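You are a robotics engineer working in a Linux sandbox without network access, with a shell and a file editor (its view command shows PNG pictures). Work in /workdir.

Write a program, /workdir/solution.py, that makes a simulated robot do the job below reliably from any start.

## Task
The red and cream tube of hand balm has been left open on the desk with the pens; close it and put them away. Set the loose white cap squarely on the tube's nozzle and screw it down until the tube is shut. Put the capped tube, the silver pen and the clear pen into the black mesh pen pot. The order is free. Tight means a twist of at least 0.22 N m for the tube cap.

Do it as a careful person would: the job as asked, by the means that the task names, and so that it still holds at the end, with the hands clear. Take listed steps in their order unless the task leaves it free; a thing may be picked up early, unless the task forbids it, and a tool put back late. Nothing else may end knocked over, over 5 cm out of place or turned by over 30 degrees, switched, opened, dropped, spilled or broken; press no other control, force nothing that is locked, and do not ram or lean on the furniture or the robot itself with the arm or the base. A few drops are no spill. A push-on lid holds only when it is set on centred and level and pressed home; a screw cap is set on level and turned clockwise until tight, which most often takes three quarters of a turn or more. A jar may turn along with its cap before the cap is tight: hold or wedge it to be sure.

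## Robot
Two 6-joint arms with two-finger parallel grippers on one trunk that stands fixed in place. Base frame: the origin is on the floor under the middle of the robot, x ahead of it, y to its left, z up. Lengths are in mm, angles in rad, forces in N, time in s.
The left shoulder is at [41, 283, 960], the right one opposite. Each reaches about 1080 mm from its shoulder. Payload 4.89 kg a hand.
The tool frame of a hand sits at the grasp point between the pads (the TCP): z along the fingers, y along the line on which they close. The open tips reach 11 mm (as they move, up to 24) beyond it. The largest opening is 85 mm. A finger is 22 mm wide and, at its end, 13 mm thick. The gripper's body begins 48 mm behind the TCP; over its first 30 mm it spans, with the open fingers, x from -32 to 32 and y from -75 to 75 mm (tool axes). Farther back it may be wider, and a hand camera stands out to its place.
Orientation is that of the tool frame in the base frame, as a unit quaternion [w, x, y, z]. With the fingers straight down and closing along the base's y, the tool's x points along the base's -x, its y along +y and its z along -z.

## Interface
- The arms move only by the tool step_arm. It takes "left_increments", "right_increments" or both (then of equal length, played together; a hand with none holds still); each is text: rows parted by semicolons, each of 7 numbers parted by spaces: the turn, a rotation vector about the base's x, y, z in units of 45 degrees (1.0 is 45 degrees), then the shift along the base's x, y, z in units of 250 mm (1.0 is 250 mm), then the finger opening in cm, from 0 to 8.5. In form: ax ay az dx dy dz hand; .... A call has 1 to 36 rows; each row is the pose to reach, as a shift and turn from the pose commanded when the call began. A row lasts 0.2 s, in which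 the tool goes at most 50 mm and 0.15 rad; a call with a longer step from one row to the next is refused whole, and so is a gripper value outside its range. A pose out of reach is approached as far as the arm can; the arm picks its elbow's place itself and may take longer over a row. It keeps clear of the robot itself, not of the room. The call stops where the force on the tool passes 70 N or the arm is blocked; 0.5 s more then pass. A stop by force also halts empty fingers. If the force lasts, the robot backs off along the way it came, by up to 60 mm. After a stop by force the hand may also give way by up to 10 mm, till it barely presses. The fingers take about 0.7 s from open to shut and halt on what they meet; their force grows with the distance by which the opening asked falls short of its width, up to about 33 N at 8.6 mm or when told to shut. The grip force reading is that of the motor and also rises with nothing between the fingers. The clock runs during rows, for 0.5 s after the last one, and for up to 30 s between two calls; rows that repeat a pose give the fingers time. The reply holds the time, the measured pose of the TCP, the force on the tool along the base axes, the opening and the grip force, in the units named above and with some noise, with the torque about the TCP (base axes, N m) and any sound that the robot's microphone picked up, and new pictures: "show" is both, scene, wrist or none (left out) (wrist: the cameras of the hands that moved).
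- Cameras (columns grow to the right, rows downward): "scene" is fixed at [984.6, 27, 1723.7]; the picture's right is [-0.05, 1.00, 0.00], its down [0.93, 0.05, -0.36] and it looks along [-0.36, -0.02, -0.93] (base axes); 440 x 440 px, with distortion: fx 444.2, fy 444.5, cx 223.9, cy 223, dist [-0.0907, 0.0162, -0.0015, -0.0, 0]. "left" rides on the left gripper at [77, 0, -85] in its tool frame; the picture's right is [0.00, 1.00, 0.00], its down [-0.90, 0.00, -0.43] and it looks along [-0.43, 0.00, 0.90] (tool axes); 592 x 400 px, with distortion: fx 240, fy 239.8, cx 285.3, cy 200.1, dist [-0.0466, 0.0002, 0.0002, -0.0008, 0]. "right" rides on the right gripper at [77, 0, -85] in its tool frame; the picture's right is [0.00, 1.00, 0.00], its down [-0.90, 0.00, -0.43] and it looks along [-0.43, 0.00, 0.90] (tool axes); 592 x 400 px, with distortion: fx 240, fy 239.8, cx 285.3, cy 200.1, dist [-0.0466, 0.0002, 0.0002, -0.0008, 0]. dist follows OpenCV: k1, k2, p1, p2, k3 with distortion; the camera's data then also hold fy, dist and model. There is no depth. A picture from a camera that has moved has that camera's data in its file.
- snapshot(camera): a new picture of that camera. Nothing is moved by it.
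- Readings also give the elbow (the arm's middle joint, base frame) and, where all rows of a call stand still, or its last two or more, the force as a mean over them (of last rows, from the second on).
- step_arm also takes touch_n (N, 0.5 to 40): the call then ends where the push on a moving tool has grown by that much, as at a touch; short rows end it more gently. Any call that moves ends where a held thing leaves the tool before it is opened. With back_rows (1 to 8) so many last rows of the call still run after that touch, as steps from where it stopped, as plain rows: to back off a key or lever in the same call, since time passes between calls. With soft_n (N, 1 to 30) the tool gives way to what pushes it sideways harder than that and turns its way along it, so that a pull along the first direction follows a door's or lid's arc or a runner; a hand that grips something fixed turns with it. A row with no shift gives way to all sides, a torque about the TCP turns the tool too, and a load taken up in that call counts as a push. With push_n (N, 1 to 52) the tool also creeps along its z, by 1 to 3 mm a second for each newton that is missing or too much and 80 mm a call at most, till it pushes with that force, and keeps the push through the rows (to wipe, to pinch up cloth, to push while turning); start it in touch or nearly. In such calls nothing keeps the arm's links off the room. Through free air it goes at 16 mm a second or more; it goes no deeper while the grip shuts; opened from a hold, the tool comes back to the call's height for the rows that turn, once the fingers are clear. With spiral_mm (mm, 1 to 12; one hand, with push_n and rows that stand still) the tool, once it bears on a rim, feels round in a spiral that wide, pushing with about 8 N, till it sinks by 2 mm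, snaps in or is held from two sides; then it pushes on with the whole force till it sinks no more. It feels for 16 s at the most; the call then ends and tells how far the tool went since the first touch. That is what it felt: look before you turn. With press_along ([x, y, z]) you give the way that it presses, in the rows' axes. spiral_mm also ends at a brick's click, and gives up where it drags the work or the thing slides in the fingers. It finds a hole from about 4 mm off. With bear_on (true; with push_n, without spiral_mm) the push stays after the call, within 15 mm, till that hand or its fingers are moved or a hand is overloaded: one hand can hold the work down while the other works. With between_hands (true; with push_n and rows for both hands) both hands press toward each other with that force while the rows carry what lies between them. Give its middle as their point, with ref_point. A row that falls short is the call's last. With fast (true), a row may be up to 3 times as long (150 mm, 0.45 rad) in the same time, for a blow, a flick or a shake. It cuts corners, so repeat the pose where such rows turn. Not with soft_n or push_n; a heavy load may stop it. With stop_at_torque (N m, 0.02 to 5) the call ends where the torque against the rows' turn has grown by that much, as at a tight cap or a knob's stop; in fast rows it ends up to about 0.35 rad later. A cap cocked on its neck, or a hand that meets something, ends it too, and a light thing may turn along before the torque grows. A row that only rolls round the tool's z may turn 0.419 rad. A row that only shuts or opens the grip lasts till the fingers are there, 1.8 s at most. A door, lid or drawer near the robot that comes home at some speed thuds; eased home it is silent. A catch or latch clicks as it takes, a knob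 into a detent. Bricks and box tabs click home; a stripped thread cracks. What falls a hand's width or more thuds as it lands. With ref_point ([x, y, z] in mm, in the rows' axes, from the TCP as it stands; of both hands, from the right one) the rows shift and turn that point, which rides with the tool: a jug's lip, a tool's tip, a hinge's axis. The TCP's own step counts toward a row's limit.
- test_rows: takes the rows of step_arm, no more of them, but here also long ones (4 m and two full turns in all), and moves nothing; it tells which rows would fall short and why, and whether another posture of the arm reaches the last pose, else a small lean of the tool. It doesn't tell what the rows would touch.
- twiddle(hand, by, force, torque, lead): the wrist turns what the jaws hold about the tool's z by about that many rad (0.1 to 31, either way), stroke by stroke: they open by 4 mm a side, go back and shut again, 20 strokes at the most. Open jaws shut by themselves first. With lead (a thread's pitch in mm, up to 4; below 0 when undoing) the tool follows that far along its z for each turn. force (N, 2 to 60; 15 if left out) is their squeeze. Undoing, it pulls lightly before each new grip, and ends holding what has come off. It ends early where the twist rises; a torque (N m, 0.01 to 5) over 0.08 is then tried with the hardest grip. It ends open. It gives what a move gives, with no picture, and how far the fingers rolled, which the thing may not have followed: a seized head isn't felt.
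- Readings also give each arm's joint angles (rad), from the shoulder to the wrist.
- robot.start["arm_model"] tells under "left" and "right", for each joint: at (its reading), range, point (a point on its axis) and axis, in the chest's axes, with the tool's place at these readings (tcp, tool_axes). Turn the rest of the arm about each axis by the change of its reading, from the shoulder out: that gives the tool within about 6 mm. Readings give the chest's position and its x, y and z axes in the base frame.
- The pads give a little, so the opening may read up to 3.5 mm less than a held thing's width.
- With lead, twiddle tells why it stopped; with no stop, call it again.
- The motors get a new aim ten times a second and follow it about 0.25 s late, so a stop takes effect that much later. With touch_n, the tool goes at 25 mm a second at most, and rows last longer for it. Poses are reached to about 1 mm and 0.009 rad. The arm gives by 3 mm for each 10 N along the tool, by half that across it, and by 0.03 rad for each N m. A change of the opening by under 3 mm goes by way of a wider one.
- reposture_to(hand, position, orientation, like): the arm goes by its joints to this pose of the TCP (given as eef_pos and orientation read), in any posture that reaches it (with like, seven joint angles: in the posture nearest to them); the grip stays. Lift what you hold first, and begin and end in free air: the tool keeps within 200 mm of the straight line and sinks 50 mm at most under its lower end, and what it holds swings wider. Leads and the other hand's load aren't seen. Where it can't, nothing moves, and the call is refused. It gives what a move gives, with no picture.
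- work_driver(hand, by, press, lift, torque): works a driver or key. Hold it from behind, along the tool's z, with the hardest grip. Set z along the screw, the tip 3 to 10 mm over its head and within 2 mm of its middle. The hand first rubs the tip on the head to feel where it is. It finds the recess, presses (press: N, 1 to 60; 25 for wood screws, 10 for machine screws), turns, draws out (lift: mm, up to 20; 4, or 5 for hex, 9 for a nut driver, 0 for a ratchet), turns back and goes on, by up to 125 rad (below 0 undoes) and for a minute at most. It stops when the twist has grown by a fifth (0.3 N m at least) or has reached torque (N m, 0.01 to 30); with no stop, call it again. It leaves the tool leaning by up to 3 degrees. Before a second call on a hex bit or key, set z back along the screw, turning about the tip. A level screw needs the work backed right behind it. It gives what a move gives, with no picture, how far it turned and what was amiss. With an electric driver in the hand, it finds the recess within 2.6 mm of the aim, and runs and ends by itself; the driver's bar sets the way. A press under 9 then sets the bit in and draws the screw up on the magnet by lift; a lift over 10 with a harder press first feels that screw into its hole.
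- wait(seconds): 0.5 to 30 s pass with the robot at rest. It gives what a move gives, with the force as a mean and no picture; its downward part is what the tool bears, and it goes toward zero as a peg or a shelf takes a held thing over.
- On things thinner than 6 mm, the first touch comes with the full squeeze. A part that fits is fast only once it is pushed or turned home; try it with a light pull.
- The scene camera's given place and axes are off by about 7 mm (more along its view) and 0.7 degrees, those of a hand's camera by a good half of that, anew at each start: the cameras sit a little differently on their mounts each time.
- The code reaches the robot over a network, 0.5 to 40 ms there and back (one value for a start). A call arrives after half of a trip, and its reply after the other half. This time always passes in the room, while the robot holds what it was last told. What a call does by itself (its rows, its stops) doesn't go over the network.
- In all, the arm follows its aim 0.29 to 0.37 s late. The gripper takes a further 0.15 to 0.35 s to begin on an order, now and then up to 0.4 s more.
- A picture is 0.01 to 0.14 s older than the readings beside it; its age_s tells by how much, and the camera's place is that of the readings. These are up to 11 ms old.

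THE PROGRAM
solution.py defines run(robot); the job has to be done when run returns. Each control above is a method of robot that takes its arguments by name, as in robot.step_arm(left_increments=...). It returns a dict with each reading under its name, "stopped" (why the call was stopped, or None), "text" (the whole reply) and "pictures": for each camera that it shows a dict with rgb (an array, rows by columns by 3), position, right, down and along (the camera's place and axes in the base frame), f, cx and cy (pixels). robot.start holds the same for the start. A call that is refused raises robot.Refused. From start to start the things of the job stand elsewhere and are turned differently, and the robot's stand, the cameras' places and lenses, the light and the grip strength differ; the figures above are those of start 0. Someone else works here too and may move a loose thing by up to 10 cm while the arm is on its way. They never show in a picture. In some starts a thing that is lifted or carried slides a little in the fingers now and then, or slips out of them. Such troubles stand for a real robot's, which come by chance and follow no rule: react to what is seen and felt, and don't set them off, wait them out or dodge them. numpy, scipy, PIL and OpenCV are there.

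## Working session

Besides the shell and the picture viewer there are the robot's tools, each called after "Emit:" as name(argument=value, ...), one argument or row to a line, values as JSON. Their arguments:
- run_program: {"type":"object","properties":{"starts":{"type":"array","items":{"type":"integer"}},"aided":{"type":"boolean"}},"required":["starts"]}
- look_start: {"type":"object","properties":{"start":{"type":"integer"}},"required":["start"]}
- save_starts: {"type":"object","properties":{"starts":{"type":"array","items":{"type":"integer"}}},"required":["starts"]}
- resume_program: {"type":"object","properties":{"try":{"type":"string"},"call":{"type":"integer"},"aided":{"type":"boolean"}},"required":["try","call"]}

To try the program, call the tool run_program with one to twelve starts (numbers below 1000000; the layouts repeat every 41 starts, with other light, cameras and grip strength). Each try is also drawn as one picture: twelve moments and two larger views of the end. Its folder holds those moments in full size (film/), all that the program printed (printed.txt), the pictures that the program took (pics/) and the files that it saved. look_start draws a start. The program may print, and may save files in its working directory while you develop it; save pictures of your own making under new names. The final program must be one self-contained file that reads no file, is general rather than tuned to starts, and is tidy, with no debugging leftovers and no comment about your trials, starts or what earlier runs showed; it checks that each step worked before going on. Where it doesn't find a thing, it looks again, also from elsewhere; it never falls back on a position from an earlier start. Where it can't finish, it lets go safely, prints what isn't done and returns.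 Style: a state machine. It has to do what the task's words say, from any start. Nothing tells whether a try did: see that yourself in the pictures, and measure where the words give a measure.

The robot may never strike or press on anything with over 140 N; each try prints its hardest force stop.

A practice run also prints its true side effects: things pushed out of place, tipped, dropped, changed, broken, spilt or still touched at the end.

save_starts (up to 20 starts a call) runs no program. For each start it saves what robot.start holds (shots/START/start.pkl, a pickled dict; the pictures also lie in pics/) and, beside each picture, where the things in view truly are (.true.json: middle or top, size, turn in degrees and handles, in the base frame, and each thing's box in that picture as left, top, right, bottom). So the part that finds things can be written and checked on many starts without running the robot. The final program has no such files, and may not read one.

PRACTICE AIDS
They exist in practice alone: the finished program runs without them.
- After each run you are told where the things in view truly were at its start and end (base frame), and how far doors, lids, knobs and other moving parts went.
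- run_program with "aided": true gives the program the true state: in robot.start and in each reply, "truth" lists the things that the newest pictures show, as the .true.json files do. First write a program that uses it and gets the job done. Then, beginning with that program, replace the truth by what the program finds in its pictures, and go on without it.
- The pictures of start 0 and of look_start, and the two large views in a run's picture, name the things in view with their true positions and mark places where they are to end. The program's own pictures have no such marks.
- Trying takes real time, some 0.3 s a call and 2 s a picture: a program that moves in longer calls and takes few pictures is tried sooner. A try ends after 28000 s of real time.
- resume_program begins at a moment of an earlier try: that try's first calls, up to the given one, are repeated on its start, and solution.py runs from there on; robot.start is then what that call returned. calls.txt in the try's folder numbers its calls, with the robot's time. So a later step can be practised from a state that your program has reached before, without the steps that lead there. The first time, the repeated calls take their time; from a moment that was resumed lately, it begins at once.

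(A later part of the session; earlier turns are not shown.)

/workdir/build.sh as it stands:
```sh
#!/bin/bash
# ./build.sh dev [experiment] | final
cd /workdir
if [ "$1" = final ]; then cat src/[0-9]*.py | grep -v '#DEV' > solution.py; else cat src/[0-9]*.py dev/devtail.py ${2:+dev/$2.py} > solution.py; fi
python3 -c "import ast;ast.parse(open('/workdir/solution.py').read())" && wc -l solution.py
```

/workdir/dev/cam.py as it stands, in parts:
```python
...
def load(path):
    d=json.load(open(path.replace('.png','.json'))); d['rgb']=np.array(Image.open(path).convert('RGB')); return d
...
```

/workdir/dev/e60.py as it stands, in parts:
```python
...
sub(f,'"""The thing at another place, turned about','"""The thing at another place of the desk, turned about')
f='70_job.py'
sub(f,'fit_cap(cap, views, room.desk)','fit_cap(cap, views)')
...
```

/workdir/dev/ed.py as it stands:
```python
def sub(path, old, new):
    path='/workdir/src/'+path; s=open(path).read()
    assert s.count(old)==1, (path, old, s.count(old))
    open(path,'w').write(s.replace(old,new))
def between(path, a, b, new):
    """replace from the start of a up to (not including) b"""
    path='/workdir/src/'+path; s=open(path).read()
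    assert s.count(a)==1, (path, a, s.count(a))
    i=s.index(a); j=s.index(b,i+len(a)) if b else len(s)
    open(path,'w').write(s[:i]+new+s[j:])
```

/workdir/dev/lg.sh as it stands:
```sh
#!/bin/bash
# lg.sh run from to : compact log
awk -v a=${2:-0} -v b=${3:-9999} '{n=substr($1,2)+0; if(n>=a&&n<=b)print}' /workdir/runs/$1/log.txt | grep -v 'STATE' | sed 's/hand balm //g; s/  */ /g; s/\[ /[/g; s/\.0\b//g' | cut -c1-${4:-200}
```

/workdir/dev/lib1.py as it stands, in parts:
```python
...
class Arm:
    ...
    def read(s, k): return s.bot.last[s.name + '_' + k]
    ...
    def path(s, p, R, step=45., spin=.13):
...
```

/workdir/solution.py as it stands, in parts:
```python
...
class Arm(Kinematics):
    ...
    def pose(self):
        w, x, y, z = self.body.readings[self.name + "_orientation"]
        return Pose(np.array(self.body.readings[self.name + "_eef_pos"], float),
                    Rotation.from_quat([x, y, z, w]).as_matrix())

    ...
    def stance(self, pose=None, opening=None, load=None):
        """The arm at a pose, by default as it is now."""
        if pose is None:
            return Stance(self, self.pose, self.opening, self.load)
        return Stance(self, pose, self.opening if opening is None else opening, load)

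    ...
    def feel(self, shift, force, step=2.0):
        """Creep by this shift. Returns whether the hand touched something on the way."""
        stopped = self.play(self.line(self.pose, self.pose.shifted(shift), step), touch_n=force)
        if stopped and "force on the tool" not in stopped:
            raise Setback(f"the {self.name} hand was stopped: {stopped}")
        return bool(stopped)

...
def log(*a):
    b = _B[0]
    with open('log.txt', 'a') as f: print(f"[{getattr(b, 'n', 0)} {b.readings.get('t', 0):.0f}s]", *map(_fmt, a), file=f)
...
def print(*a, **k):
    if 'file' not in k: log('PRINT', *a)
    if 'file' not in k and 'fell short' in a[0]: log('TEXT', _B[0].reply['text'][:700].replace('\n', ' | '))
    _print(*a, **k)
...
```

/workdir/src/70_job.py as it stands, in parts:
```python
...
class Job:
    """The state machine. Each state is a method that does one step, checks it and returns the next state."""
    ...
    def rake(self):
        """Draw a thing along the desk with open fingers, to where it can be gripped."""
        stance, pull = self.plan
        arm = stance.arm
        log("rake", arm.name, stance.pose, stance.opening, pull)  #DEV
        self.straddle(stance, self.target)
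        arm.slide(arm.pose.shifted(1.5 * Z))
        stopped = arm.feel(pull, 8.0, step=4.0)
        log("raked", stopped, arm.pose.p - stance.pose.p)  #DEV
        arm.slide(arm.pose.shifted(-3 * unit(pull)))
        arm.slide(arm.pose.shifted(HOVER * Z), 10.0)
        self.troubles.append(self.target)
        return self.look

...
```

```bash
cd /workdir; ./build.sh final; cp solution.py dev/final_v2.py; awk 'length>120{print FILENAME": "FNR": "length}' solution.py; grep -n -i -E "\blog\(|truth|\.debug|pickle|open\(|DEV|TODO|trial|start [0-9]" solution.py | grep -v "np.log("; python3 -m pyflakes solution.py 2>&1 | head; python3 - <<'EOF'
import ast,re,collections
src=open('/workdir/solution.py').read()
tree=ast.parse(src)
names=set()
for n in ast.walk(tree):
    if isinstance(n,(ast.FunctionDef,ast.ClassDef)): names.add(n.name)
for n in tree.body:
    if isinstance(n,ast.Assign):
        for t in n.targets:
            for x in ast.walk(t):
                if isinstance(x,ast.Name): names.add(x.id)
for k in sorted(names):
    c=len(re.findall(r'\b'+k+r'\b',src))
    if c<2: print('unused',k)
# unused locals
for f in ast.walk(tree):
    if isinstance(f,ast.FunctionDef):
        st={x.id for x in ast.walk(f) if isinstance(x,ast.Name) and isinstance(x.ctx,ast.Store)}|{a.arg for a in f.args.args}
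        ld={x.id for x in ast.walk(f) if isinstance(x,ast.Name) and isinstance(x.ctx,ast.Load)}
        u=st-ld-{'_','self'}
        if u: print('unused local',f.name,u)
print(re.findall(r'\n{4,}',src))
EOF
```

```text
2240 solution.py
1226:    trials = np.array(list(itertools.product(np.arange(-side, side + 0.1, 0.5), np.linspace(-side, side, 25) / 100)))
1228:    rows = np.round((trials[:, :1] + trials[:, 1:] * along[columns] - across[0]) / STRIP).astype(int)
1229:    best = np.argmax(ridge[rows, columns].mean(1) - 0.05 * np.abs(trials[:, 1]))
1232:    offset, slope = trials[best][:, None] * pen.pose.R[:, 0]
python3.13: No module named pyflakes
unused __matmul__
unused local rake {'stopped'}
[]
```

```bash
cd /workdir/dev; python3 - <<'EOF'
from ed import *
sub('70_job.py', """        stopped = arm.feel(pull, 8.0, step=4.0)
        log("raked", stopped, arm.pose.p - stance.pose.p)  #DEV
""", """        arm.feel(pull, 8.0, step=4.0)
        log("raked", arm.pose.p - stance.pose.p)  #DEV
""")
s=open('/workdir/src/55_fit.py').read()
s=s.replace("    trials = np.array(list(","    lines = np.array(list(").replace("trials[","lines[")
open('/workdir/src/55_fit.py','w').write(s)
EOF
cd /workdir; grep -n "lines\b" src/55_fit.py; ./build.sh final; cp solution.py dev/final_v2.py; md5sum solution.py
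```

```text
193:    lines = np.array(list(itertools.product(np.arange(-side, side + 0.1, 0.5), np.linspace(-side, side, 25) / 100)))
195:    rows = np.round((lines[:, :1] + lines[:, 1:] * along[columns] - across[0]) / STRIP).astype(int)
196:    best = np.argmax(ridge[rows, columns].mean(1) - 0.05 * np.abs(lines[:, 1]))
199:    offset, slope = lines[best][:, None] * pen.pose.R[:, 0]
2240 solution.py
9ac2cf8b35eb029d23a5a489e41d0592  solution.py
```

Emit:
run_program(
  starts=[30,31,32,33,34,35,36,37,38,39,40],
  aided=false,
)

```text
start 30: the program ran to its end; ended at 576 s after 288 calls; force stops 0; side effects: none; picture: runs/048_start30/film.png
truly, at the start (base frame, mm): hand balm tube middle [849.0, 93.0, 759.0], turned -1.0 degrees; pen pot middle [844.0, -10.0, 802.0], turned 9.0 degrees; silver pen middle [912.0, -164.0, 758.0], turned -142.0 degrees; clear pen middle [984.0, 36.0, 758.0], turned -63.0 degrees
truly, at the end (base frame, mm): hand balm tube middle [844.0, -23.0, 799.0], turned -169.0 degrees; pen pot middle [844.0, -10.0, 802.0], turned 9.0 degrees; silver pen middle [849.0, 16.0, 825.0], turned 84.0 degrees; clear pen middle [827.0, 12.0, 831.0], turned 135.0 degrees
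truly, parts that move: volume knob turns from 0 (shut) to 270 (open) degrees: 0 at the start, 0 to 0 on the way, 0 at the end; mic gain knob turns from 0 (shut) to 270 (open) degrees: 0 at the start, 0 to 0 on the way, 0 at the end; line gain knob turns from 0 (shut) to 270 (open) degrees: 0 at the start, 0 to 0 on the way, 0 at the end; monitor screen turns from 0 (shut) to 16 (open) degrees: -0 at the start, -0 to -0 on the way, -0 at the end; silver pen button slides from 0 (shut) to 4 (open) mm: -0 at the start, -0 to -0 on the way, -0 at the end; monitor dimmer button slides from 0 (shut) to 2 (open) mm: -0 at the start, -0 to -0 on the way, -0 at the end; monitor brighter button slides from 0 (shut) to 2 (open) mm: -0 at the start, -0 to -0 on the way, -0 at the end; mouse click button slides from 0 (shut) to 1 (open) mm: -0 at the start, -0 to -0 on the way, -0 at the end
Setback: the left hand was stopped: stopped in row 20 (left hand): the held thing left the tool; the commanded pose is now the measured one.
Done: the shut tube and both pens are in the pot.

start 31: the program ran to its end; ended at 653 s after 330 calls; force stops 0; side effects: none; picture: runs/048_start31/film.png
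truly, at the start (base frame, mm): hand balm tube middle [849.0, 93.0, 759.0], turned -1.0 degrees; pen pot middle [757.0, -112.0, 802.0], turned 93.0 degrees; silver pen middle [880.0, -60.0, 758.0], turned -14.0 degrees; clear pen middle [929.0, 189.0, 758.0], turned 90.0 degrees; tube cap middle [820.0, 180.0, 760.0], turned -90.0 degrees
truly, at the end (base frame, mm): hand balm tube middle [773.0, -120.0, 799.0], turned 62.0 degrees; pen pot middle [757.0, -112.0, 802.0], turned 93.0 degrees; silver pen middle [757.0, -87.0, 824.0], turned 105.0 degrees; clear pen middle [760.0, -138.0, 830.0], turned -78.0 degrees; tube cap middle [779.0, -123.0, 852.0], turned 8.0 degrees
truly, parts that move: volume knob turns from 0 (shut) to 270 (open) degrees: 0 at the start, 0 to 0 on the way, 0 at the end; mic gain knob turns from 0 (shut) to 270 (open) degrees: 0 at the start, 0 to 0 on the way, 0 at the end; line gain knob turns from 0 (shut) to 270 (open) degrees: 0 at the start, 0 to 0 on the way, 0 at the end; monitor screen turns from 0 (shut) to 16 (open) degrees: -0 at the start, -0 to -0 on the way, -0 at the end; monitor dimmer button slides from 0 (shut) to 2 (open) mm: -0 at the start, -0 to -0 on the way, -0 at the end; monitor brighter button slides from 0 (shut) to 2 (open) mm: -0 at the start, -0 to -0 on the way, -0 at the end; mouse click button slides from 0 (shut) to 1 (open) mm: -0 at the start, -0 to -0 on the way, -0 at the end; laptop second ctrl key slides from 0 (shut) to 1 (open) mm: -0 at the start, -0 to -0 on the way, -0 at the end
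Setback: the right hand was stopped: stopped in row 9 (right hand): the held thing left the tool; the commanded pose is now the measured one.
Setback: the right hand was stopped: stopped in row 12 (right hand): the held thing left the tool; the commanded pose is now the measured one.
Done: the shut tube and both pens are in the pot.

start 32: the program ran to its end; ended at 605 s after 295 calls; force stops 0; side effects: none; picture: runs/048_start32/film.png
truly, at the start (base frame, mm): hand balm tube middle [849.0, 43.0, 759.0], turned -1.0 degrees; pen pot middle [782.0, -144.0, 802.0], turned -68.0 degrees; silver pen middle [966.0, -116.0, 758.0], turned 87.0 degrees; clear pen middle [1012.0, 17.0, 758.0], turned -27.0 degrees; tube cap middle [820.0, 130.0, 760.0], turned -90.0 degrees
truly, at the end (base frame, mm): hand balm tube middle [800.0, -152.0, 799.0], turned 56.0 degrees; pen pot middle [784.0, -145.0, 802.0], turned -66.0 degrees; silver pen middle [785.0, -120.0, 824.0], turned 74.0 degrees; clear pen middle [785.0, -171.0, 830.0], turned -77.0 degrees; tube cap middle [805.0, -156.0, 852.0], turned 3.0 degrees
truly, parts that move: volume knob turns from 0 (shut) to 270 (open) degrees: 0 at the start, 0 to 0 on the way, 0 at the end; mic gain knob turns from 0 (shut) to 270 (open) degrees: 0 at the start, 0 to 0 on the way, 0 at the end; monitor screen turns from 0 (shut) to 16 (open) degrees: -0 at the start, -0 to -0 on the way, -0 at the end; laptop second ctrl key slides from 0 (shut) to 1 (open) mm: -0 at the start, -0 to -0 on the way, -0 at the end; line gain knob turns from 0 (shut) to 270 (open) degrees: 0 at the start, 0 to 0 on the way, 0 at the end; laptop fn key slides from 0 (shut) to 1 (open) mm: -0 at the start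, -0 to -0 on the way, -0 at the end; laptop second shift key slides from 0 (shut) to 1 (open) mm: -0 at the start, -0 to -0 on the way, -0 at the end; laptop second alt key slides from 0 (shut) to 1 (open) mm: -0 at the start, -0 to -0 on the way, -0 at the end
Setback: the right fingers missed the pen.
Done: the shut tube and both pens are in the pot.

start 33: the program ran to its end; ended at 1662 s after 780 calls; force stops 0; side effects: none; picture: runs/048_start33/film.png
truly, at the start (base frame, mm): hand balm tube middle [899.0, 93.0, 759.0], turned -1.0 degrees; pen pot middle [787.0, -7.0, 802.0], turned 5.0 degrees; silver pen middle [954.0, -49.0, 758.0], turned -87.0 degrees; clear pen middle [1029.0, 1.0, 758.0], turned -116.0 degrees
truly, at the end (base frame, mm): hand balm tube middle [882.0, 106.0, 759.0], turned -15.0 degrees; pen pot middle [787.0, -7.0, 802.0], turned 5.0 degrees; silver pen middle [811.0, -17.0, 825.0], turned -21.0 degrees; clear pen middle [801.0, 15.0, 830.0], turned 60.0 degrees
truly, parts that move: volume knob turns from 0 (shut) to 270 (open) degrees: 0 at the start, 0 to 0 on the way, 0 at the end; mic gain knob turns from 0 (shut) to 270 (open) degrees: 0 at the start, 0 to 0 on the way, 0 at the end; line gain knob turns from 0 (shut) to 270 (open) degrees: 0 at the start, 0 to 0 on the way, 0 at the end; monitor screen turns from 0 (shut) to 16 (open) degrees: -0 at the start, -0 to -0 on the way, -0 at the end; monitor dimmer button slides from 0 (shut) to 2 (open) mm: -0 at the start, -0 to -0 on the way, -0 at the end; monitor brighter button slides from 0 (shut) to 2 (open) mm: -0 at the start, -0 to -0 on the way, -0 at the end; mouse click button slides from 0 (shut) to 1 (open) mm: -0 at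 the start, -0 to -0 on the way, -0 at the end; laptop second ctrl key slides from 0 (shut) to 1 (open) mm: -0 at the start, -0 to -0 on the way, -0 at the end
Not done: the tube is not shut; the tube is not in the pot.

start 34: the program ran to its end; ended at 467 s after 224 calls; force stops 0; side effects: none; picture: runs/048_start34/film.png
truly, at the start (base frame, mm): hand balm tube middle [799.0, 93.0, 759.0], turned -1.0 degrees; pen pot middle [709.0, -11.0, 802.0], turned 169.0 degrees; silver pen middle [944.0, -52.0, 758.0], turned -148.0 degrees; clear pen middle [867.0, 141.0, 758.0], turned -102.0 degrees; tube cap middle [770.0, 180.0, 760.0], turned -90.0 degrees
truly, at the end (base frame, mm): hand balm tube middle [724.0, -22.0, 799.0], turned 72.0 degrees; pen pot middle [711.0, -13.0, 802.0], turned 171.0 degrees; silver pen middle [713.0, 12.0, 824.0], turned 85.0 degrees; clear pen middle [712.0, -39.0, 830.0], turned -75.0 degrees; clear pen button middle [716.0, -54.0, 907.0], slid to -0.0 (shut 0.0, open 4.0); silver pen button middle [714.0, 29.0, 894.0], slid to -0.0 (shut 0.0, open 4.0)
truly, parts that move: volume knob turns from 0 (shut) to 270 (open) degrees: 0 at the start, 0 to 0 on the way, 0 at the end; mic gain knob turns from 0 (shut) to 270 (open) degrees: 0 at the start, 0 to 0 on the way, 0 at the end; line gain knob turns from 0 (shut) to 270 (open) degrees: 0 at the start, 0 to 0 on the way, 0 at the end; monitor screen turns from 0 (shut) to 16 (open) degrees: -0 at the start, -0 to -0 on the way, -0 at the end; monitor dimmer button slides from 0 (shut) to 2 (open) mm: -0 at the start, -0 to -0 on the way, -0 at the end; monitor brighter button slides from 0 (shut) to 2 (open) mm: -0 at the start, -0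 to -0 on the way, -0 at the end; monitor power button slides from 0 (shut) to 2 (open) mm: -0 at the start, -0 to -0 on the way, -0 at the end; laptop second ctrl key slides from 0 (shut) to 1 (open) mm: -0 at the start, -0 to -0 on the way, -0 at the end
Setback: the left hand was stopped: stopped in row 7 (left hand): the held thing left the tool; the commanded pose is now the measured one.
Done: the shut tube and both pens are in the pot.

start 35: the program ran to its end; ended at 594 s after 289 calls; force stops 0; side effects: none; picture: runs/048_start35/film.png
truly, at the start (base frame, mm): hand balm tube middle [849.0, 93.0, 759.0], turned -1.0 degrees; pen pot middle [891.0, -95.0, 802.0], turned 66.0 degrees; silver pen middle [1030.0, -2.0, 758.0], turned -62.0 degrees; clear pen middle [947.0, 64.0, 758.0], turned -89.0 degrees
truly, at the end (base frame, mm): hand balm tube middle [880.0, -85.0, 799.0], turned 52.0 degrees; pen pot middle [891.0, -95.0, 802.0], turned 66.0 degrees; silver pen middle [885.0, -120.0, 824.0], turned -100.0 degrees; clear pen middle [909.0, -114.0, 830.0], turned -55.0 degrees
truly, parts that move: volume knob turns from 0 (shut) to 270 (open) degrees: 0 at the start, 0 to 0 on the way, 0 at the end; mic gain knob turns from 0 (shut) to 270 (open) degrees: 0 at the start, 0 to 0 on the way, 0 at the end; line gain knob turns from 0 (shut) to 270 (open) degrees: 0 at the start, 0 to 0 on the way, 0 at the end; monitor screen turns from 0 (shut) to 16 (open) degrees: -0 at the start, -0 to -0 on the way, -0 at the end; mouse click button slides from 0 (shut) to 1 (open) mm: -0 at the start, -0 to -0 on the way, -0 at the end; monitor dimmer button slides from 0 (shut) to 2 (open) mm: -0 at the start, -0 to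 -0 on the way, -0 at the end; monitor brighter button slides from 0 (shut) to 2 (open) mm: -0 at the start, -0 to -0 on the way, -0 at the end; laptop second ctrl key slides from 0 (shut) to 1 (open) mm: -0 at the start, -0 to -0 on the way, -0 at the end
Setback: the left hand was stopped: stopped in row 6 (left hand): the held thing left the tool; the commanded pose is now the measured one.
Done: the shut tube and both pens are in the pot.

start 36: the program ran to its end; ended at 706 s after 325 calls; force stops 0; side effects: none; picture: runs/048_start36/film.png
truly, at the start (base frame, mm): hand balm tube middle [849.0, 143.0, 759.0], turned -1.0 degrees; pen pot middle [762.0, 43.0, 802.0], turned -180.0 degrees; silver pen middle [878.0, 9.0, 758.0], turned 131.0 degrees; clear pen middle [974.0, 129.0, 758.0], turned -102.0 degrees
truly, at the end (base frame, mm): hand balm tube middle [764.0, -10.0, 799.0], turned 16.0 degrees; pen pot middle [762.0, 6.0, 802.0], turned 179.0 degrees; silver pen middle [766.0, 32.0, 825.0], turned 84.0 degrees; clear pen middle [788.0, -3.0, 830.0], turned -41.0 degrees
truly, parts that move: volume knob turns from 0 (shut) to 270 (open) degrees: 0 at the start, 0 to 0 on the way, 0 at the end; mic gain knob turns from 0 (shut) to 270 (open) degrees: 0 at the start, 0 to 0 on the way, 0 at the end; line gain knob turns from 0 (shut) to 270 (open) degrees: 0 at the start, 0 to 0 on the way, 0 at the end; monitor screen turns from 0 (shut) to 16 (open) degrees: -0 at the start, -0 to -0 on the way, -0 at the end; bench side speaker power button slides from 0 (shut) to 2 (open) mm: -0 at the start, -0 to -0 on the way, -0 at the end; mouse click button slides from 0 (shut) to 1 (open) mm: -0 at the start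, -0 to -0 on the way, -0 at the end; monitor dimmer button slides from 0 (shut) to 2 (open) mm: -0 at the start, -0 to -0 on the way, -0 at the end; monitor brighter button slides from 0 (shut) to 2 (open) mm: -0 at the start, -0 to -0 on the way, -0 at the end
Done: the shut tube and both pens are in the pot.

start 37: the program ran to its end; ended at 667 s after 328 calls; force stops 0; side effects: none; picture: runs/048_start37/film.png
truly, at the start (base frame, mm): hand balm tube middle [849.0, 143.0, 759.0], turned -1.0 degrees; pen pot middle [749.0, 87.0, 802.0], turned -152.0 degrees; silver pen middle [881.0, -109.0, 758.0], turned 49.0 degrees; clear pen middle [998.0, 58.0, 758.0], turned 46.0 degrees; tube cap middle [820.0, 230.0, 760.0], turned -90.0 degrees
truly, at the end (base frame, mm): hand balm tube middle [757.0, 67.0, 799.0], turned 18.0 degrees; pen pot middle [751.0, 81.0, 802.0], turned -155.0 degrees; silver pen middle [755.0, 107.0, 825.0], turned 78.0 degrees; clear pen middle [776.0, 78.0, 830.0], turned -20.0 degrees
truly, parts that move: volume knob turns from 0 (shut) to 270 (open) degrees: 0 at the start, 0 to 0 on the way, 0 at the end; mic gain knob turns from 0 (shut) to 270 (open) degrees: 0 at the start, 0 to 0 on the way, 0 at the end; line gain knob turns from 0 (shut) to 270 (open) degrees: 0 at the start, 0 to 0 on the way, 0 at the end; monitor screen turns from 0 (shut) to 16 (open) degrees: -0 at the start, -0 to -0 on the way, -0 at the end; mouse click button slides from 0 (shut) to 1 (open) mm: -0 at the start, -0 to -0 on the way, -0 at the end; bench side speaker power button slides from 0 (shut) to 2 (open) mm: -0 at the start, -0 to -0 on the way, -0 at the end; monitor dimmer button slides from 0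 (shut) to 2 (open) mm: -0 at the start, -0 to -0 on the way, -0 at the end; monitor brighter button slides from 0 (shut) to 2 (open) mm: -0 at the start, -0 to -0 on the way, -0 at the end
Setback: the right fingers missed the pen.
Done: the shut tube and both pens are in the pot.

start 38: the program ran to its end; ended at 485 s after 230 calls; force stops 0; side effects: none; picture: runs/048_start38/film.png
truly, at the start (base frame, mm): hand balm tube middle [799.0, 43.0, 759.0], turned -1.0 degrees; pen pot middle [777.0, -235.0, 802.0], turned 67.0 degrees; silver pen middle [930.0, -47.0, 758.0], turned 2.0 degrees; clear pen middle [888.0, 140.0, 758.0], turned 79.0 degrees; laptop space key middle [790.0, 468.0, 766.0], slid to -0.0 (shut 0.0, open 1.0); laptop second alt key middle [837.0, 415.0, 766.0], slid to -0.0 (shut 0.0, open 1.0); laptop fn key middle [856.0, 394.0, 766.0], slid to -0.0 (shut 0.0, open 1.0); laptop letter n key middle [814.0, 470.0, 766.0], slid to -0.0 (shut 0.0, open 1.0); laptop letter m key middle [826.0, 455.0, 766.0], slid to -0.0 (shut 0.0, open 1.0); black laptop middle [802.0, 465.0, 759.0], turned -48.0 degrees; laptop letter b key middle [801.0, 484.0, 766.0], slid to -0.0 (shut 0.0, open 1.0); laptop comma key middle [839.0, 441.0, 766.0], slid to -0.0 (shut 0.0, open 1.0); laptop alt key middle [745.0, 519.0, 766.0], slid to -0.0 (shut 0.0, open 1.0); laptop letter v key middle [789.0, 498.0, 766.0], slid to -0.0 (shut 0.0, open 1.0); laptop full stop key middle [851.0, 427.0, 766.0], slid to -0.0 (shut 0.0, open 1.0); laptop letter c key middle [776.0, 512.0, 766.0], slid to -0.0 (shut 0.0, open 1.0)
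truly, at the end (base frame, mm): hand balm tube middle [775.0, -220.0, 799.0], turned 9.0 degrees; pen pot middle [777.0, -235.0, 802.0], turned 68.0 degrees; silver pen middle [802.0, -242.0, 825.0], turned -18.0 degrees; clear pen middle [773.0, -261.0, 830.0], turned -101.0 degrees; tube cap middle [774.0, -211.0, 852.0], turned -44.0 degrees
truly, parts that move: laptop space key slides from 0 (shut) to 1 (open) mm: -0 at the start, -0 to -0 on the way, -0 at the end; laptop second alt key slides from 0 (shut) to 1 (open) mm: -0 at the start, -0 to -0 on the way, -0 at the end; laptop fn key slides from 0 (shut) to 1 (open) mm: -0 at the start, -0 to -0 on the way, -0 at the end; laptop letter n key slides from 0 (shut) to 1 (open) mm: -0 at the start, -0 to -0 on the way, -0 at the end; laptop letter m key slides from 0 (shut) to 1 (open) mm: -0 at the start, -0 to -0 on the way, -0 at the end; laptop letter b key slides from 0 (shut) to 1 (open) mm: -0 at the start, -0 to -0 on the way, -0 at the end; laptop comma key slides from 0 (shut) to 1 (open) mm: -0 at the start, -0 to -0 on the way, -0 at the end; laptop alt key slides from 0 (shut) to 1 (open) mm: -0 at the start, -0 to -0 on the way, -0 at the end
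Done: the shut tube and both pens are in the pot.

start 39: the program ran to its end; ended at 546 s after 272 calls; force stops 0; side effects: none; picture: runs/048_start39/film.png
truly, at the start (base frame, mm): hand balm tube middle [799.0, 93.0, 759.0], turned -1.0 degrees; pen pot middle [722.0, -118.0, 802.0], turned 82.0 degrees; silver pen middle [842.0, -146.0, 758.0], turned -142.0 degrees; clear pen middle [982.0, 26.0, 758.0], turned 68.0 degrees; tube cap middle [770.0, 180.0, 760.0], turned -90.0 degrees
truly, at the end (base frame, mm): hand balm tube middle [748.0, -124.0, 799.0], turned 79.0 degrees; pen pot middle [732.0, -119.0, 802.0], turned 75.0 degrees; silver pen middle [738.0, -144.0, 824.0], turned -60.0 degrees; clear pen middle [740.0, -111.0, 821.0], turned 15.0 degrees; tube cap middle [755.0, -126.0, 852.0], turned 26.0 degrees
truly, parts that move: volume knob turns from 0 (shut) to 270 (open) degrees: 0 at the start, 0 to 0 on the way, 0 at the end; monitor screen turns from 0 (shut) to 16 (open) degrees: -0 at the start, -0 to -0 on the way, -0 at the end; mouse click button slides from 0 (shut) to 1 (open) mm: -0 at the start, -0 to -0 on the way, -0 at the end; mic gain knob turns from 0 (shut) to 270 (open) degrees: 0 at the start, 0 to 0 on the way, 0 at the end; line gain knob turns from 0 (shut) to 270 (open) degrees: 0 at the start, 0 to 0 on the way, 0 at the end; monitor dimmer button slides from 0 (shut) to 2 (open) mm: -0 at the start, -0 to -0 on the way, -0 at the end; monitor brighter button slides from 0 (shut) to 2 (open) mm: -0 at the start, -0 to -0 on the way, -0 at the end; laptop second ctrl key slides from 0 (shut) to 1 (open) mm: -0 at the start, -0 to -0 on the way, -0 at the end
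Done: the shut tube and both pens are in the pot.

start 40: the program ran to its end; ended at 634 s after 306 calls; force stops 0; side effects: none; picture: runs/048_start40/film.png
truly, at the start (base frame, mm): hand balm tube middle [849.0, 93.0, 759.0], turned -1.0 degrees; pen pot middle [777.0, -99.0, 802.0], turned -45.0 degrees; silver pen middle [920.0, -58.0, 758.0], turned -90.0 degrees; clear pen middle [1002.0, -34.0, 758.0], turned -129.0 degrees; tube cap middle [820.0, 180.0, 760.0], turned -90.0 degrees; laptop space key middle [840.0, 517.0, 766.0], slid to -0.0 (shut 0.0, open 1.0); laptop alt key middle [795.0, 568.0, 766.0], slid to -0.0 (shut 0.0, open 1.0); laptop second alt key middle [887.0, 465.0, 766.0], slid to -0.0 (shut 0.0, open 1.0); laptop sys key middle [779.0, 586.0, 766.0], slid to -0.0 (shut 0.0, open 1.0); black laptop middle [852.0, 515.0, 759.0], turned -48.0 degrees; laptop letter n key middle [864.0, 519.0, 766.0], slid to -0.0 (shut 0.0, open 1.0); laptop ctrl key middle [762.0, 605.0, 766.0], slid to -0.0 (shut 0.0, open 1.0); laptop fn key middle [906.0, 444.0, 766.0], slid to -0.0 (shut 0.0, open 1.0); laptop letter c key middle [826.0, 562.0, 766.0], slid to -0.0 (shut 0.0, open 1.0); laptop letter m key middle [876.0, 505.0, 766.0], slid to -0.0 (shut 0.0, open 1.0); laptop letter x key middle [814.0, 576.0, 766.0], slid to -0.0 (shut 0.0, open 1.0)
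truly, at the end (base frame, mm): hand balm tube middle [793.0, -106.0, 799.0], turned 60.0 degrees; pen pot middle [778.0, -100.0, 802.0], turned -44.0 degrees; silver pen middle [772.0, -74.0, 825.0], turned 107.0 degrees; clear pen middle [781.0, -124.0, 830.0], turned -70.0 degrees
truly, parts that move: laptop space key slides from 0 (shut) to 1 (open) mm: -0 at the start, -0 to -0 on the way, -0 at the end; laptop alt key slides from 0 (shut) to 1 (open) mm: -0 at the start, -0 to -0 on the way, -0 at the end; laptop second alt key slides from 0 (shut) to 1 (open) mm: -0 at the start, -0 to -0 on the way, -0 at the end; laptop sys key slides from 0 (shut) to 1 (open) mm: -0 at the start, -0 to -0 on the way, -0 at the end; laptop letter n key slides from 0 (shut) to 1 (open) mm: -0 at the start, -0 to -0 on the way, -0 at the end; laptop ctrl key slides from 0 (shut) to 1 (open) mm: -0 at the start, -0 to -0 on the way, -0 at the end; laptop fn key slides from 0 (shut) to 1 (open) mm: -0 at the start, -0 to -0 on the way, -0 at the end; laptop letter c key slides from 0 (shut) to 1 (open) mm: -0 at the start, -0 to -0 on the way, -0 at the end
Setback: the right hand was stopped: stopped in row 21 (right hand): the held thing left the tool; the commanded pose is now the measured one.
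Done: the shut tube and both pens are in the pot.
```

View /workdir/runs/048_start33/film.png

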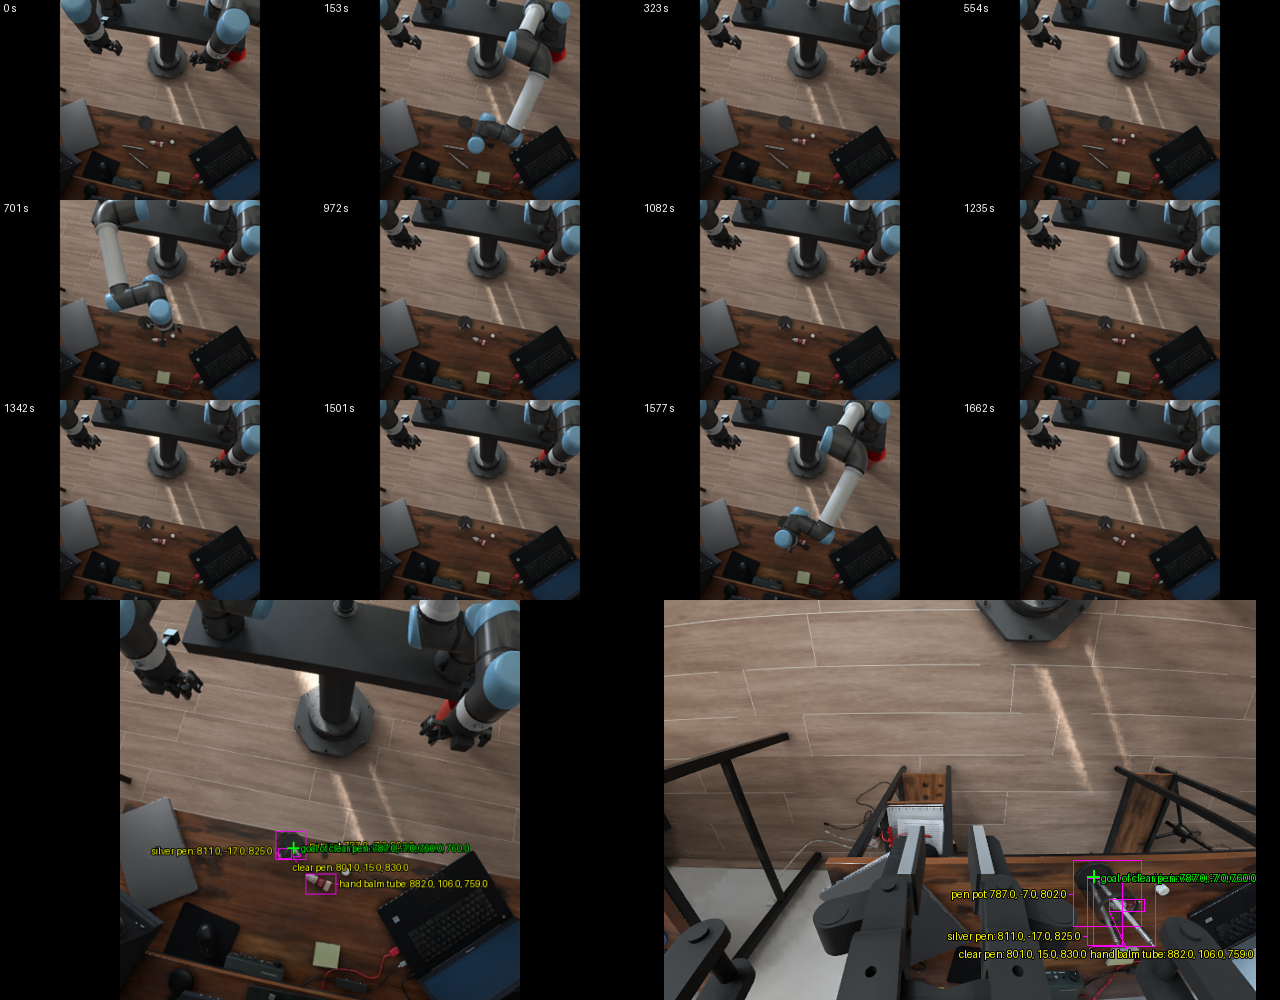

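```bash
cd /workdir/runs/048_start33; ls; ls pics | wc -l; ls pics | head -60 | tr '\n' ' '; cat printed.txt
```

```text
calls.txt
film
film.png
pics
printed.txt
solution.py
302
000_left.json 000_left.png 000_right.json 000_right.png 000_scene.json 000_scene.png 001_scene.json 001_scene.png 006_left.json 006_left.png 008_left.json 008_left.png 012_left.json 012_left.png 014_left.json 014_left.png 017_left.json 017_left.png 021_right.json 021_right.png 023_right.json 023_right.png 027_right.json 027_right.png 029_right.json 029_right.png 032_right.json 032_right.png 034_scene.json 034_scene.png 035_scene.json 035_scene.png 039_left.json 039_left.png 043_left.json 043_left.png 044_scene.json 044_scene.png 067_scene.json 067_scene.png 070_left.json 070_left.png 074_left.json 074_left.png 075_scene.json 075_scene.png 096_scene.json 096_scene.png 099_left.json 099_left.png 103_left.json 103_left.png 104_scene.json 104_scene.png 127_scene.json 127_scene.png 129_left.json 129_left.png 133_left.json 133_left.png Not done: the tube is not shut; the tube is not in the pot.
```

```bash
cd /workdir; cat > dev/expstop.py <<'EOF'

# stop after so many calls
_choose0 = Job.choose
def _choose1(self):
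    if self.body.n > 200: return None
    return _choose0(self)
Job.choose = _choose1
EOF
./build.sh dev expstop
```

```text
2331 solution.py
```

Emit:
run_program(
  starts=[33],
  aided=true,
)

```text
start 33: the program ran to its end; ended at 530 s after 266 calls; force stops 0; side effects: none; picture: runs/049_start33/film.png
truly, at the start (base frame, mm): hand balm tube middle [899.0, 93.0, 759.0], turned -1.0 degrees; pen pot middle [787.0, -7.0, 802.0], turned 5.0 degrees; silver pen middle [954.0, -49.0, 758.0], turned -87.0 degrees; clear pen middle [1029.0, 1.0, 758.0], turned -116.0 degrees
truly, at the end (base frame, mm): hand balm tube middle [883.0, 79.0, 768.0], turned -115.0 degrees; pen pot middle [824.0, -21.0, 802.0], turned 8.0 degrees; silver pen middle [954.0, -49.0, 758.0], turned -87.0 degrees; clear pen middle [1029.0, 1.0, 758.0], turned -116.0 degrees; laptop second ctrl key middle [978.0, 419.0, 766.0], slid to -0.0 (shut 0.0, open 1.0); laptop fn key middle [956.0, 444.0, 766.0], slid to -0.0 (shut 0.0, open 1.0); laptop second shift key middle [987.0, 437.0, 766.0], slid to -0.0 (shut 0.0, open 1.0); laptop second alt key middle [937.0, 465.0, 766.0], slid to -0.0 (shut 0.0, open 1.0); laptop slash key middle [964.0, 463.0, 766.0], slid to -0.0 (shut 0.0, open 1.0); laptop enter key middle [1004.0, 446.0, 766.0], slid to -0.0 (shut 0.0, open 1.0); laptop full stop key middle [951.0, 477.0, 766.0], slid to -0.0 (shut 0.0, open 1.0); laptop quote key middle [984.0, 469.0, 766.0], slid to -0.0 (shut 0.0, open 1.0); red video plug middle [1046.0, 371.0, 760.0], turned 42.0 degrees; laptop semicolon key middle [971.0, 483.0, 766.0], slid to -0.0 (shut 0.0, open 1.0); laptop comma key middle [939.0, 491.0, 766.0], slid to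 -0.0 (shut 0.0, open 1.0); laptop backslash key middle [1023.0, 453.0, 766.0], slid to -0.0 (shut 0.0, open 1.0)
truly, parts that move: volume knob turns from 0 (shut) to 270 (open) degrees: 0 at the start, 0 to 0 on the way, 0 at the end; mic gain knob turns from 0 (shut) to 270 (open) degrees: 0 at the start, 0 to 0 on the way, 0 at the end; line gain knob turns from 0 (shut) to 270 (open) degrees: 0 at the start, 0 to 0 on the way, 0 at the end; monitor screen turns from 0 (shut) to 16 (open) degrees: -0 at the start, -0 to -0 on the way, -0 at the end; monitor dimmer button slides from 0 (shut) to 2 (open) mm: -0 at the start, -0 to -0 on the way, -0 at the end; monitor brighter button slides from 0 (shut) to 2 (open) mm: -0 at the start, -0 to -0 on the way, -0 at the end; mouse click button slides from 0 (shut) to 1 (open) mm: -0 at the start, -0 to -0 on the way, -0 at the end; laptop second ctrl key slides from 0 (shut) to 1 (open) mm: -0 at the start, -0 to -0 on the way, -0 at the end
Setback: the cap did not get tight.
```

```bash
cd /workdir/dev; ./lg.sh 049_start33 28 300 250 | grep -v -E "calibr|touch|grip "
```

```text
[29 57s] seen <pot [788.6 -7. 753. ] ax 0/0 s 0.87> <tube [898.7 90.9 759.3] ax -91/82 s 0.87> <cap [870.2 178.9 760.5] ax 0/0 s 1.00> <pen [1022.4 -13. 757.5] ax 64/90 s 0.45 L153> <pen [952.2 -57.1 757.5] ax 92/90 s 0.45 L153> []
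[32 68s] cap <cap [870.7 179.2 760.5] ax 0/0 s 1.00> <cap [870.7 179.2 760.5] ax 0/0 s 1.00> [(1, np.float64(0.99), np.float32(-0.01))] tube:[899, 93, 759]t82 tube cap:[870, 180, 760]t0
[32 68s] shift left ([870.7 179.2 774.9] z -0/0 x 90) ([828. 178. 774.9] z 0/0 x 90)
[36 78s] again <cap [870.7 179.2 760.5] ax 0/0 s 1.00> <cap [870.5 179.9 760.5] ax 0/0 s 0.95>
[54 110s] seen <pot [788.6 -6.8 753. ] ax 0/0 s 0.84> <tube [898.7 90.9 759.3] ax -91/82 s 0.86> <cap [829.1 176.9 760.5] ax 0/0 s 1.00> <pen [1022.4 -13. 757.5] ax 64/90 s 0.45 L153> <pen [952.2 -57.1 757.5] ax 92/90 s 0.45 L153> []
[56 116s] cap <cap [829.5 177.1 760.5] ax 0/0 s 1.00> <cap [829.5 177.1 760.5] ax 0/0 s 1.00> [(1, np.float64(0.99), np.float32(-0.01)), (1, np.float64(0.99), np.float32(-0.01))] tube:[899, 93, 759]t82 tube cap:[829, 178, 760]t0
[56 116s] nudge left ([788.6 32.2 852.9] z 0/0 x 0) [35.1 -14.7 0. ]
[62 134s] pot <pot [788.6 -6.8 753. ] ax 0/0 s 0.84> <pot [787.9 -7.8 753. ] ax 0/0 s 0.82> [0, 0.81, 0.86]
[64 139s] pinch 5.40
[72 156s] seen <pot [825.3 -20.1 753. ] ax 0/0 s 0.80> <tube [898.7 90.9 759.3] ax -91/82 s 0.87> <cap [829.1 176.9 760.5] ax 0/0 s 1.00> <pen [1022.4 -13. 757.5] ax 64/90 s 0.45 L153> <pen [952.2 -57.1 757.5] ax 92/90 s 0.45 L153> []
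[74 162s] cap <cap [829.6 176.9 760.5] ax 0/0 s 1.00> <cap [829.6 176.9 760.5] ax 0/0 s 1.00> [(1, np.float64(0.99), np.float32(-0.01)), (1, np.float64(0.99), np.float32(0.01))] tube:[899, 93, 759]t82 tube cap:[829, 178, 760]t0
[74 162s] shift left ([829.6 176.9 774.9] z -0/0 x 90) ([803. 103. 774.9] z 0/0 x 90)
[78 168s] again <cap [829.6 176.9 760.5] ax 0/0 s 1.00> <cap [829.6 178. 760.5] ax 0/0 s 1.00>
[95 199s] seen <pot [825.3 -20. 753. ] ax 0/0 s 0.71> <tube [898.7 90.9 759.3] ax -91/82 s 0.88> <cap [802.7 100.6 760.5] ax 0/0 s 1.00> <pen [1022.4 -13. 757.5] ax 64/90 s 0.45 L153> <pen [952.2 -57.1 757.5] ax 92/90 s 0.45 L153> []
[98 206s] cap <cap [803.3 100.6 760.5] ax 0/0 s 1.00> <cap [803.3 100.6 760.5] ax 0/0 s 1.00> [(1, np.float64(0.99), np.float32(0.01)), (1, np.float64(0.99), np.float32(0))] tube:[899, 93, 759]t82 tube cap:[803, 101, 760]t0
[102 211s] again <tube [898.7 90.9 759.3] ax -91/82 s 0.88> <tube [900.4 91.3 759.3] ax -91/82 s 0.85>
[111 225s] capping ([869.5 245.5 823.9] z -51/14 x -50) ([803.3 100.6 774.9] z -180/0 x -120) ([873. 100. 838.] z -98/75 x -98) ([864.5 40.3 944.9] z 82/21 x 172)
[117 238s] again <cap [803.3 100.6 760.5] ax 0/0 s 1.00> <cap [803.1 101.6 760.5] ax 0/0 s 1.00>
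[130 260s] tube in hand <tube [-14.3 0.1 16.7] ax -0/84 s 0.88> ([-14.6 -1. 17.2] z 1/95 x -89) 0.82
[134 265s] cap in hand <cap [0.2 -0.6 16.9] ax -150/180 s 1.00> ([1.3 -0.6 16.6] z -135/0 x -120) 0.85
[137 269s] pre 56.91 tube:[872, 89, 819]t22 tube cap:[868, 66, 880]t21
[138 272s] set True 49.23 tube:[872, 89, 818]t21 tube cap:[869, 69, 872]t21 [0.5, 0.3, 1]
[140 300s] call twiddle the twist at the wrist rose to the torque asked for []
[140 300s] twiddle the twist at the wrist rose to the torque asked for 5.83 4 28.00 tube:[872, 90, 818]t22 tube cap:[869, 71, 868]t22
[145 307s] tube in hand <tube [-14.6 -1. 17.2] ax 1/85 s 0.82> ([-17.5 -1.1 18.9] z 0/99 x -90) 0.74
[145 307s] rim 46.83 0.87 [-0.8 -0. 54.3]
[169 349s] twist 0.183
[169 349s] stroke 33 0.55 23.90 15.00 False
[183 372s] twist 0.192
[183 372s] stroke 26 0.41 23.50 15.00 False
[196 391s] twist 0.135
[196 391s] stroke 19 0.31 23.80 14.80 False
[208 412s] twist 0.229
[208 412s] stroke 30 0.49 24.10 15.30 False
[220 431s] twist 0.158
[220 431s] stroke 23 0.35 23.50 15.30 False
[234 452s] twist 0.200
[234 452s] stroke 15 0.23 24.20 14.90 False
[235 454s] PRINT Setback: the cap did not get tight.
[266 530s] seen <pot [825.1 -19.9 753. ] ax 0/0 s 0.80> <cap [906.7 29. 765. ] ax 113/90 s 0.95> <pen [1022.4 -13. 757.5] ax 64/90 s 0.45 L153> <pen [952.2 -57.1 757.5] ax 92/90 s 0.45 L153> ['tube']
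```

```bash
cd /workdir/dev; cat > t110.py <<'EOF'
import glob,pickle,re,os
for d in sorted(glob.glob('/workdir/runs/04[0-9]_*')+glob.glob('/workdir/runs/03[6-9]_*')):
    if not os.path.exists(d+'/log.txt'): continue
    L=open(d+'/log.txt').read().split('\n')
    st=[l for l in L if '] stroke' in l]; tw=[l.split()[-1] for l in L if '] twist' in l]
    if not st: continue
    n=int(re.match(r'\[(\d+)',st[0]).group(1))
    fs=sorted(glob.glob(d+'/snap_*_left.pkl'))
    f=[x for x in fs if int(os.path.basename(x).split('_')[1])<=n][-1]
    r=pickle.load(open(f,'rb'))['read']
    print(os.path.basename(d), 'F', r['left_grasp_force'], r['right_grasp_force'], 'n',len(st), ' '.join(tw), '|', ' '.join(st[-1].split()[3:])[:100])
EOF
python3 t110.py
```

```text
036_start164 F 39.1 39.1 n 1  | 33 stopped in row 4 (right hand): the torque grew by the amount asked; th 0.05 23.90 15.20 True
036_start165 F 33.8 33.8 n 1  | 33 stopped in row 8 (right hand): the torque grew by the amount asked; th 0.14 24.30 15.10 True
036_start166 F 37.9 38.1 n 1  | 33 stopped in row 4 (right hand): the torque grew by the amount asked; th 0.01 23.80 15.80 True
036_start169 F 39.8 39.9 n 1  | 33 stopped in row 5 (right hand): the torque grew by the amount asked; th 0.06 23.90 15.20 True
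036_start170 F 31.7 31.3 n 2  | 33 stopped in row 4 (right hand): the torque grew by the amount asked; th 0.03 24.30 15.60 True
036_start171 F 31.8 32.1 n 1  | 33 stopped in row 6 (right hand): the torque grew by the amount asked; th 0.09 24.00 15.50 True
036_start174 F 26.1 25.9 n 1  | 33 stopped in row 4 (right hand): the torque grew by the amount asked; th 0.05 23.80 15.40 True
036_start175 F 28.3 28.9 n 1  | 33 stopped in row 6 (right hand): the torque grew by the amount asked; th 0.10 23.80 15.20 True
036_start176 F 28.7 28.4 n 1  | 33 stopped in row 4 (right hand): the torque grew by the amount asked; th 0.03 24.00 16.00 True
036_start177 F 22.1 21.8 n 1  | 33 stopped in row 11 (right hand): the torque grew by the amount asked; t 0.23 23.90 15.20 True
036_start178 F 22.3 21.7 n 1  | 33 stopped in row 14 (right hand): the torque grew by the amount asked; t 0.28 23.90 14.60 True
036_start180 F 42.0 42.0 n 1  | 33 stopped in row 4 (right hand): the torque grew by the amount asked; th 0.02 23.90 15.10 True
037_start164 F 38.7 39.2 n 1  | 33 stopped in row 4 (right hand): the torque grew by the amount asked; th 0.03 23.90 15.60 True
037_start171 F 32.0 31.9 n 1  | 33 stopped in row 6 (right hand): the torque grew by the amount asked; th 0.08 24.10 15.00 True
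037_start174 F 26.3 25.6 n 1  | 33 stopped in row 9 (right hand): the torque grew by the amount asked; th 0.16 24.10 15.50 True
037_start175 F 28.3 29.1 n 1  | 33 stopped in row 5 (right hand): the torque grew by the amount asked; th 0.07 23.70 15.60 True
037_start176 F 28.6 28.7 n 1  | 33 stopped in row 6 (right hand): the torque grew by the amount asked; th 0.09 23.80 15.50 True
037_start180 F 42.0 42.1 n 1  | 33 stopped in row 4 (right hand): the torque grew by the amount asked; th 0.04 24.00 15.20 True
044_start166 F 37.7 37.5 n 1  | 33 stopped in row 4 (right hand): the torque grew by the amount asked; th 0.01 23.90 15.40 True
044_start169 F 39.7 39.6 n 1  | 33 stopped in row 4 (right hand): the torque grew by the amount asked; th 0.01 24.00 15.30 True
044_start177 F 22.0 22.0 n 1  | 33 stopped in row 15 (right hand): the torque grew by the amount asked; t 0.31 24.00 15.20 True
044_start206 F 39.8 40.0 n 1  | 33 stopped in row 4 (right hand): the torque grew by the amount asked; th 0.02 23.80 15.50 True
044_start208 F 24.8 24.3 n 1  | 33 stopped in row 8 (right hand): the torque grew by the amount asked; th 0.11 24.00 15.30 True
044_start212 F 31.2 32.2 n 1  | 33 stopped in row 4 (right hand): the torque grew by the amount asked; th 0.01 24.10 15.00 True
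044_start213 F 31.6 31.5 n 1  | 33 stopped in row 4 (right hand): the torque grew by the amount asked; th 0.02 24.10 15.20 True
044_start220 F 36.3 35.5 n 1  | 33 stopped in row 4 (right hand): the torque grew by the amount asked; th 0.03 24.10 14.90 True
044_start221 F 42.4 41.5 n 1  | 33 stopped in row 4 (right hand): the torque grew by the amount asked; th 0.03 24.00 15.90 True
044_start224 F 21.1 20.9 n 1  | 33 stopped in row 14 (right hand): the torque grew by the amount asked; t 0.30 24.00 15.20 True
044_start227 F 28.6 28.5 n 1  | 33 stopped in row 4 (right hand): the torque grew by the amount asked; th 0.04 23.80 15.30 True
044_start230 F 38.0 37.6 n 1  | 33 stopped in row 4 (right hand): the torque grew by the amount asked; th 0.03 23.70 15.20 True
045_start227 F 28.8 29.2 n 1  | 33 stopped in row 5 (right hand): the torque grew by the amount asked; th 0.07 24.00 14.70 True
047_start246 F 42.1 42.1 n 1  | 33 stopped in row 4 (right hand): the torque grew by the amount asked; th 0.04 23.90 15.10 True
047_start248 F 30.9 30.5 n 2  | 33 stopped in row 5 (right hand): the torque grew by the amount asked; th 0.07 24.00 15.30 True
047_start251 F 23.3 22.4 n 1  | 33 stopped in row 9 (right hand): the torque grew by the amount asked; th 0.17 23.60 15.30 True
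047_start253 F 33.2 32.6 n 1  | 33 stopped in row 4 (right hand): the torque grew by the amount asked; th 0.02 24.10 15.20 True
047_start255 F 38.5 38.9 n 1  | 33 stopped in row 4 (right hand): the torque grew by the amount asked; th 0.02 24.10 15.30 True
047_start257 F 42.6 42.9 n 1  | 33 stopped in row 6 (right hand): the torque grew by the amount asked; th 0.10 23.90 15.40 True
047_start260 F 34.0 33.7 n 1  | 33 stopped in row 4 (right hand): the torque grew by the amount asked; th 0.02 24.10 15.40 True
047_start262 F 38.8 39.1 n 1  | 33 stopped in row 4 (right hand): the torque grew by the amount asked; th 0.01 24.00 14.80 True
047_start265 F 45.3 45.1 n 1  | 33 stopped in row 4 (right hand): the torque grew by the amount asked; th 0.01 24.10 15.50 True
047_start268 F 22.9 22.9 n 4 0.208 0.190 0.183 | 30 stopped in row 11 (right hand): the torque grew by the amount asked; t 0.21 24.40 15.50 True
047_start271 F 27.1 26.4 n 1  | 33 stopped in row 4 (right hand): the torque grew by the amount asked; th 0.03 24.00 15.30 True
047_start274 F 24.7 24.5 n 1  | 33 stopped in row 8 (right hand): the torque grew by the amount asked; th 0.14 23.80 15.20 True
049_start33 F 21.6 21.7 n 6 0.183 0.192 0.135 0.229 0.158 0.200 | 15 0.23 24.20 14.90 False
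```

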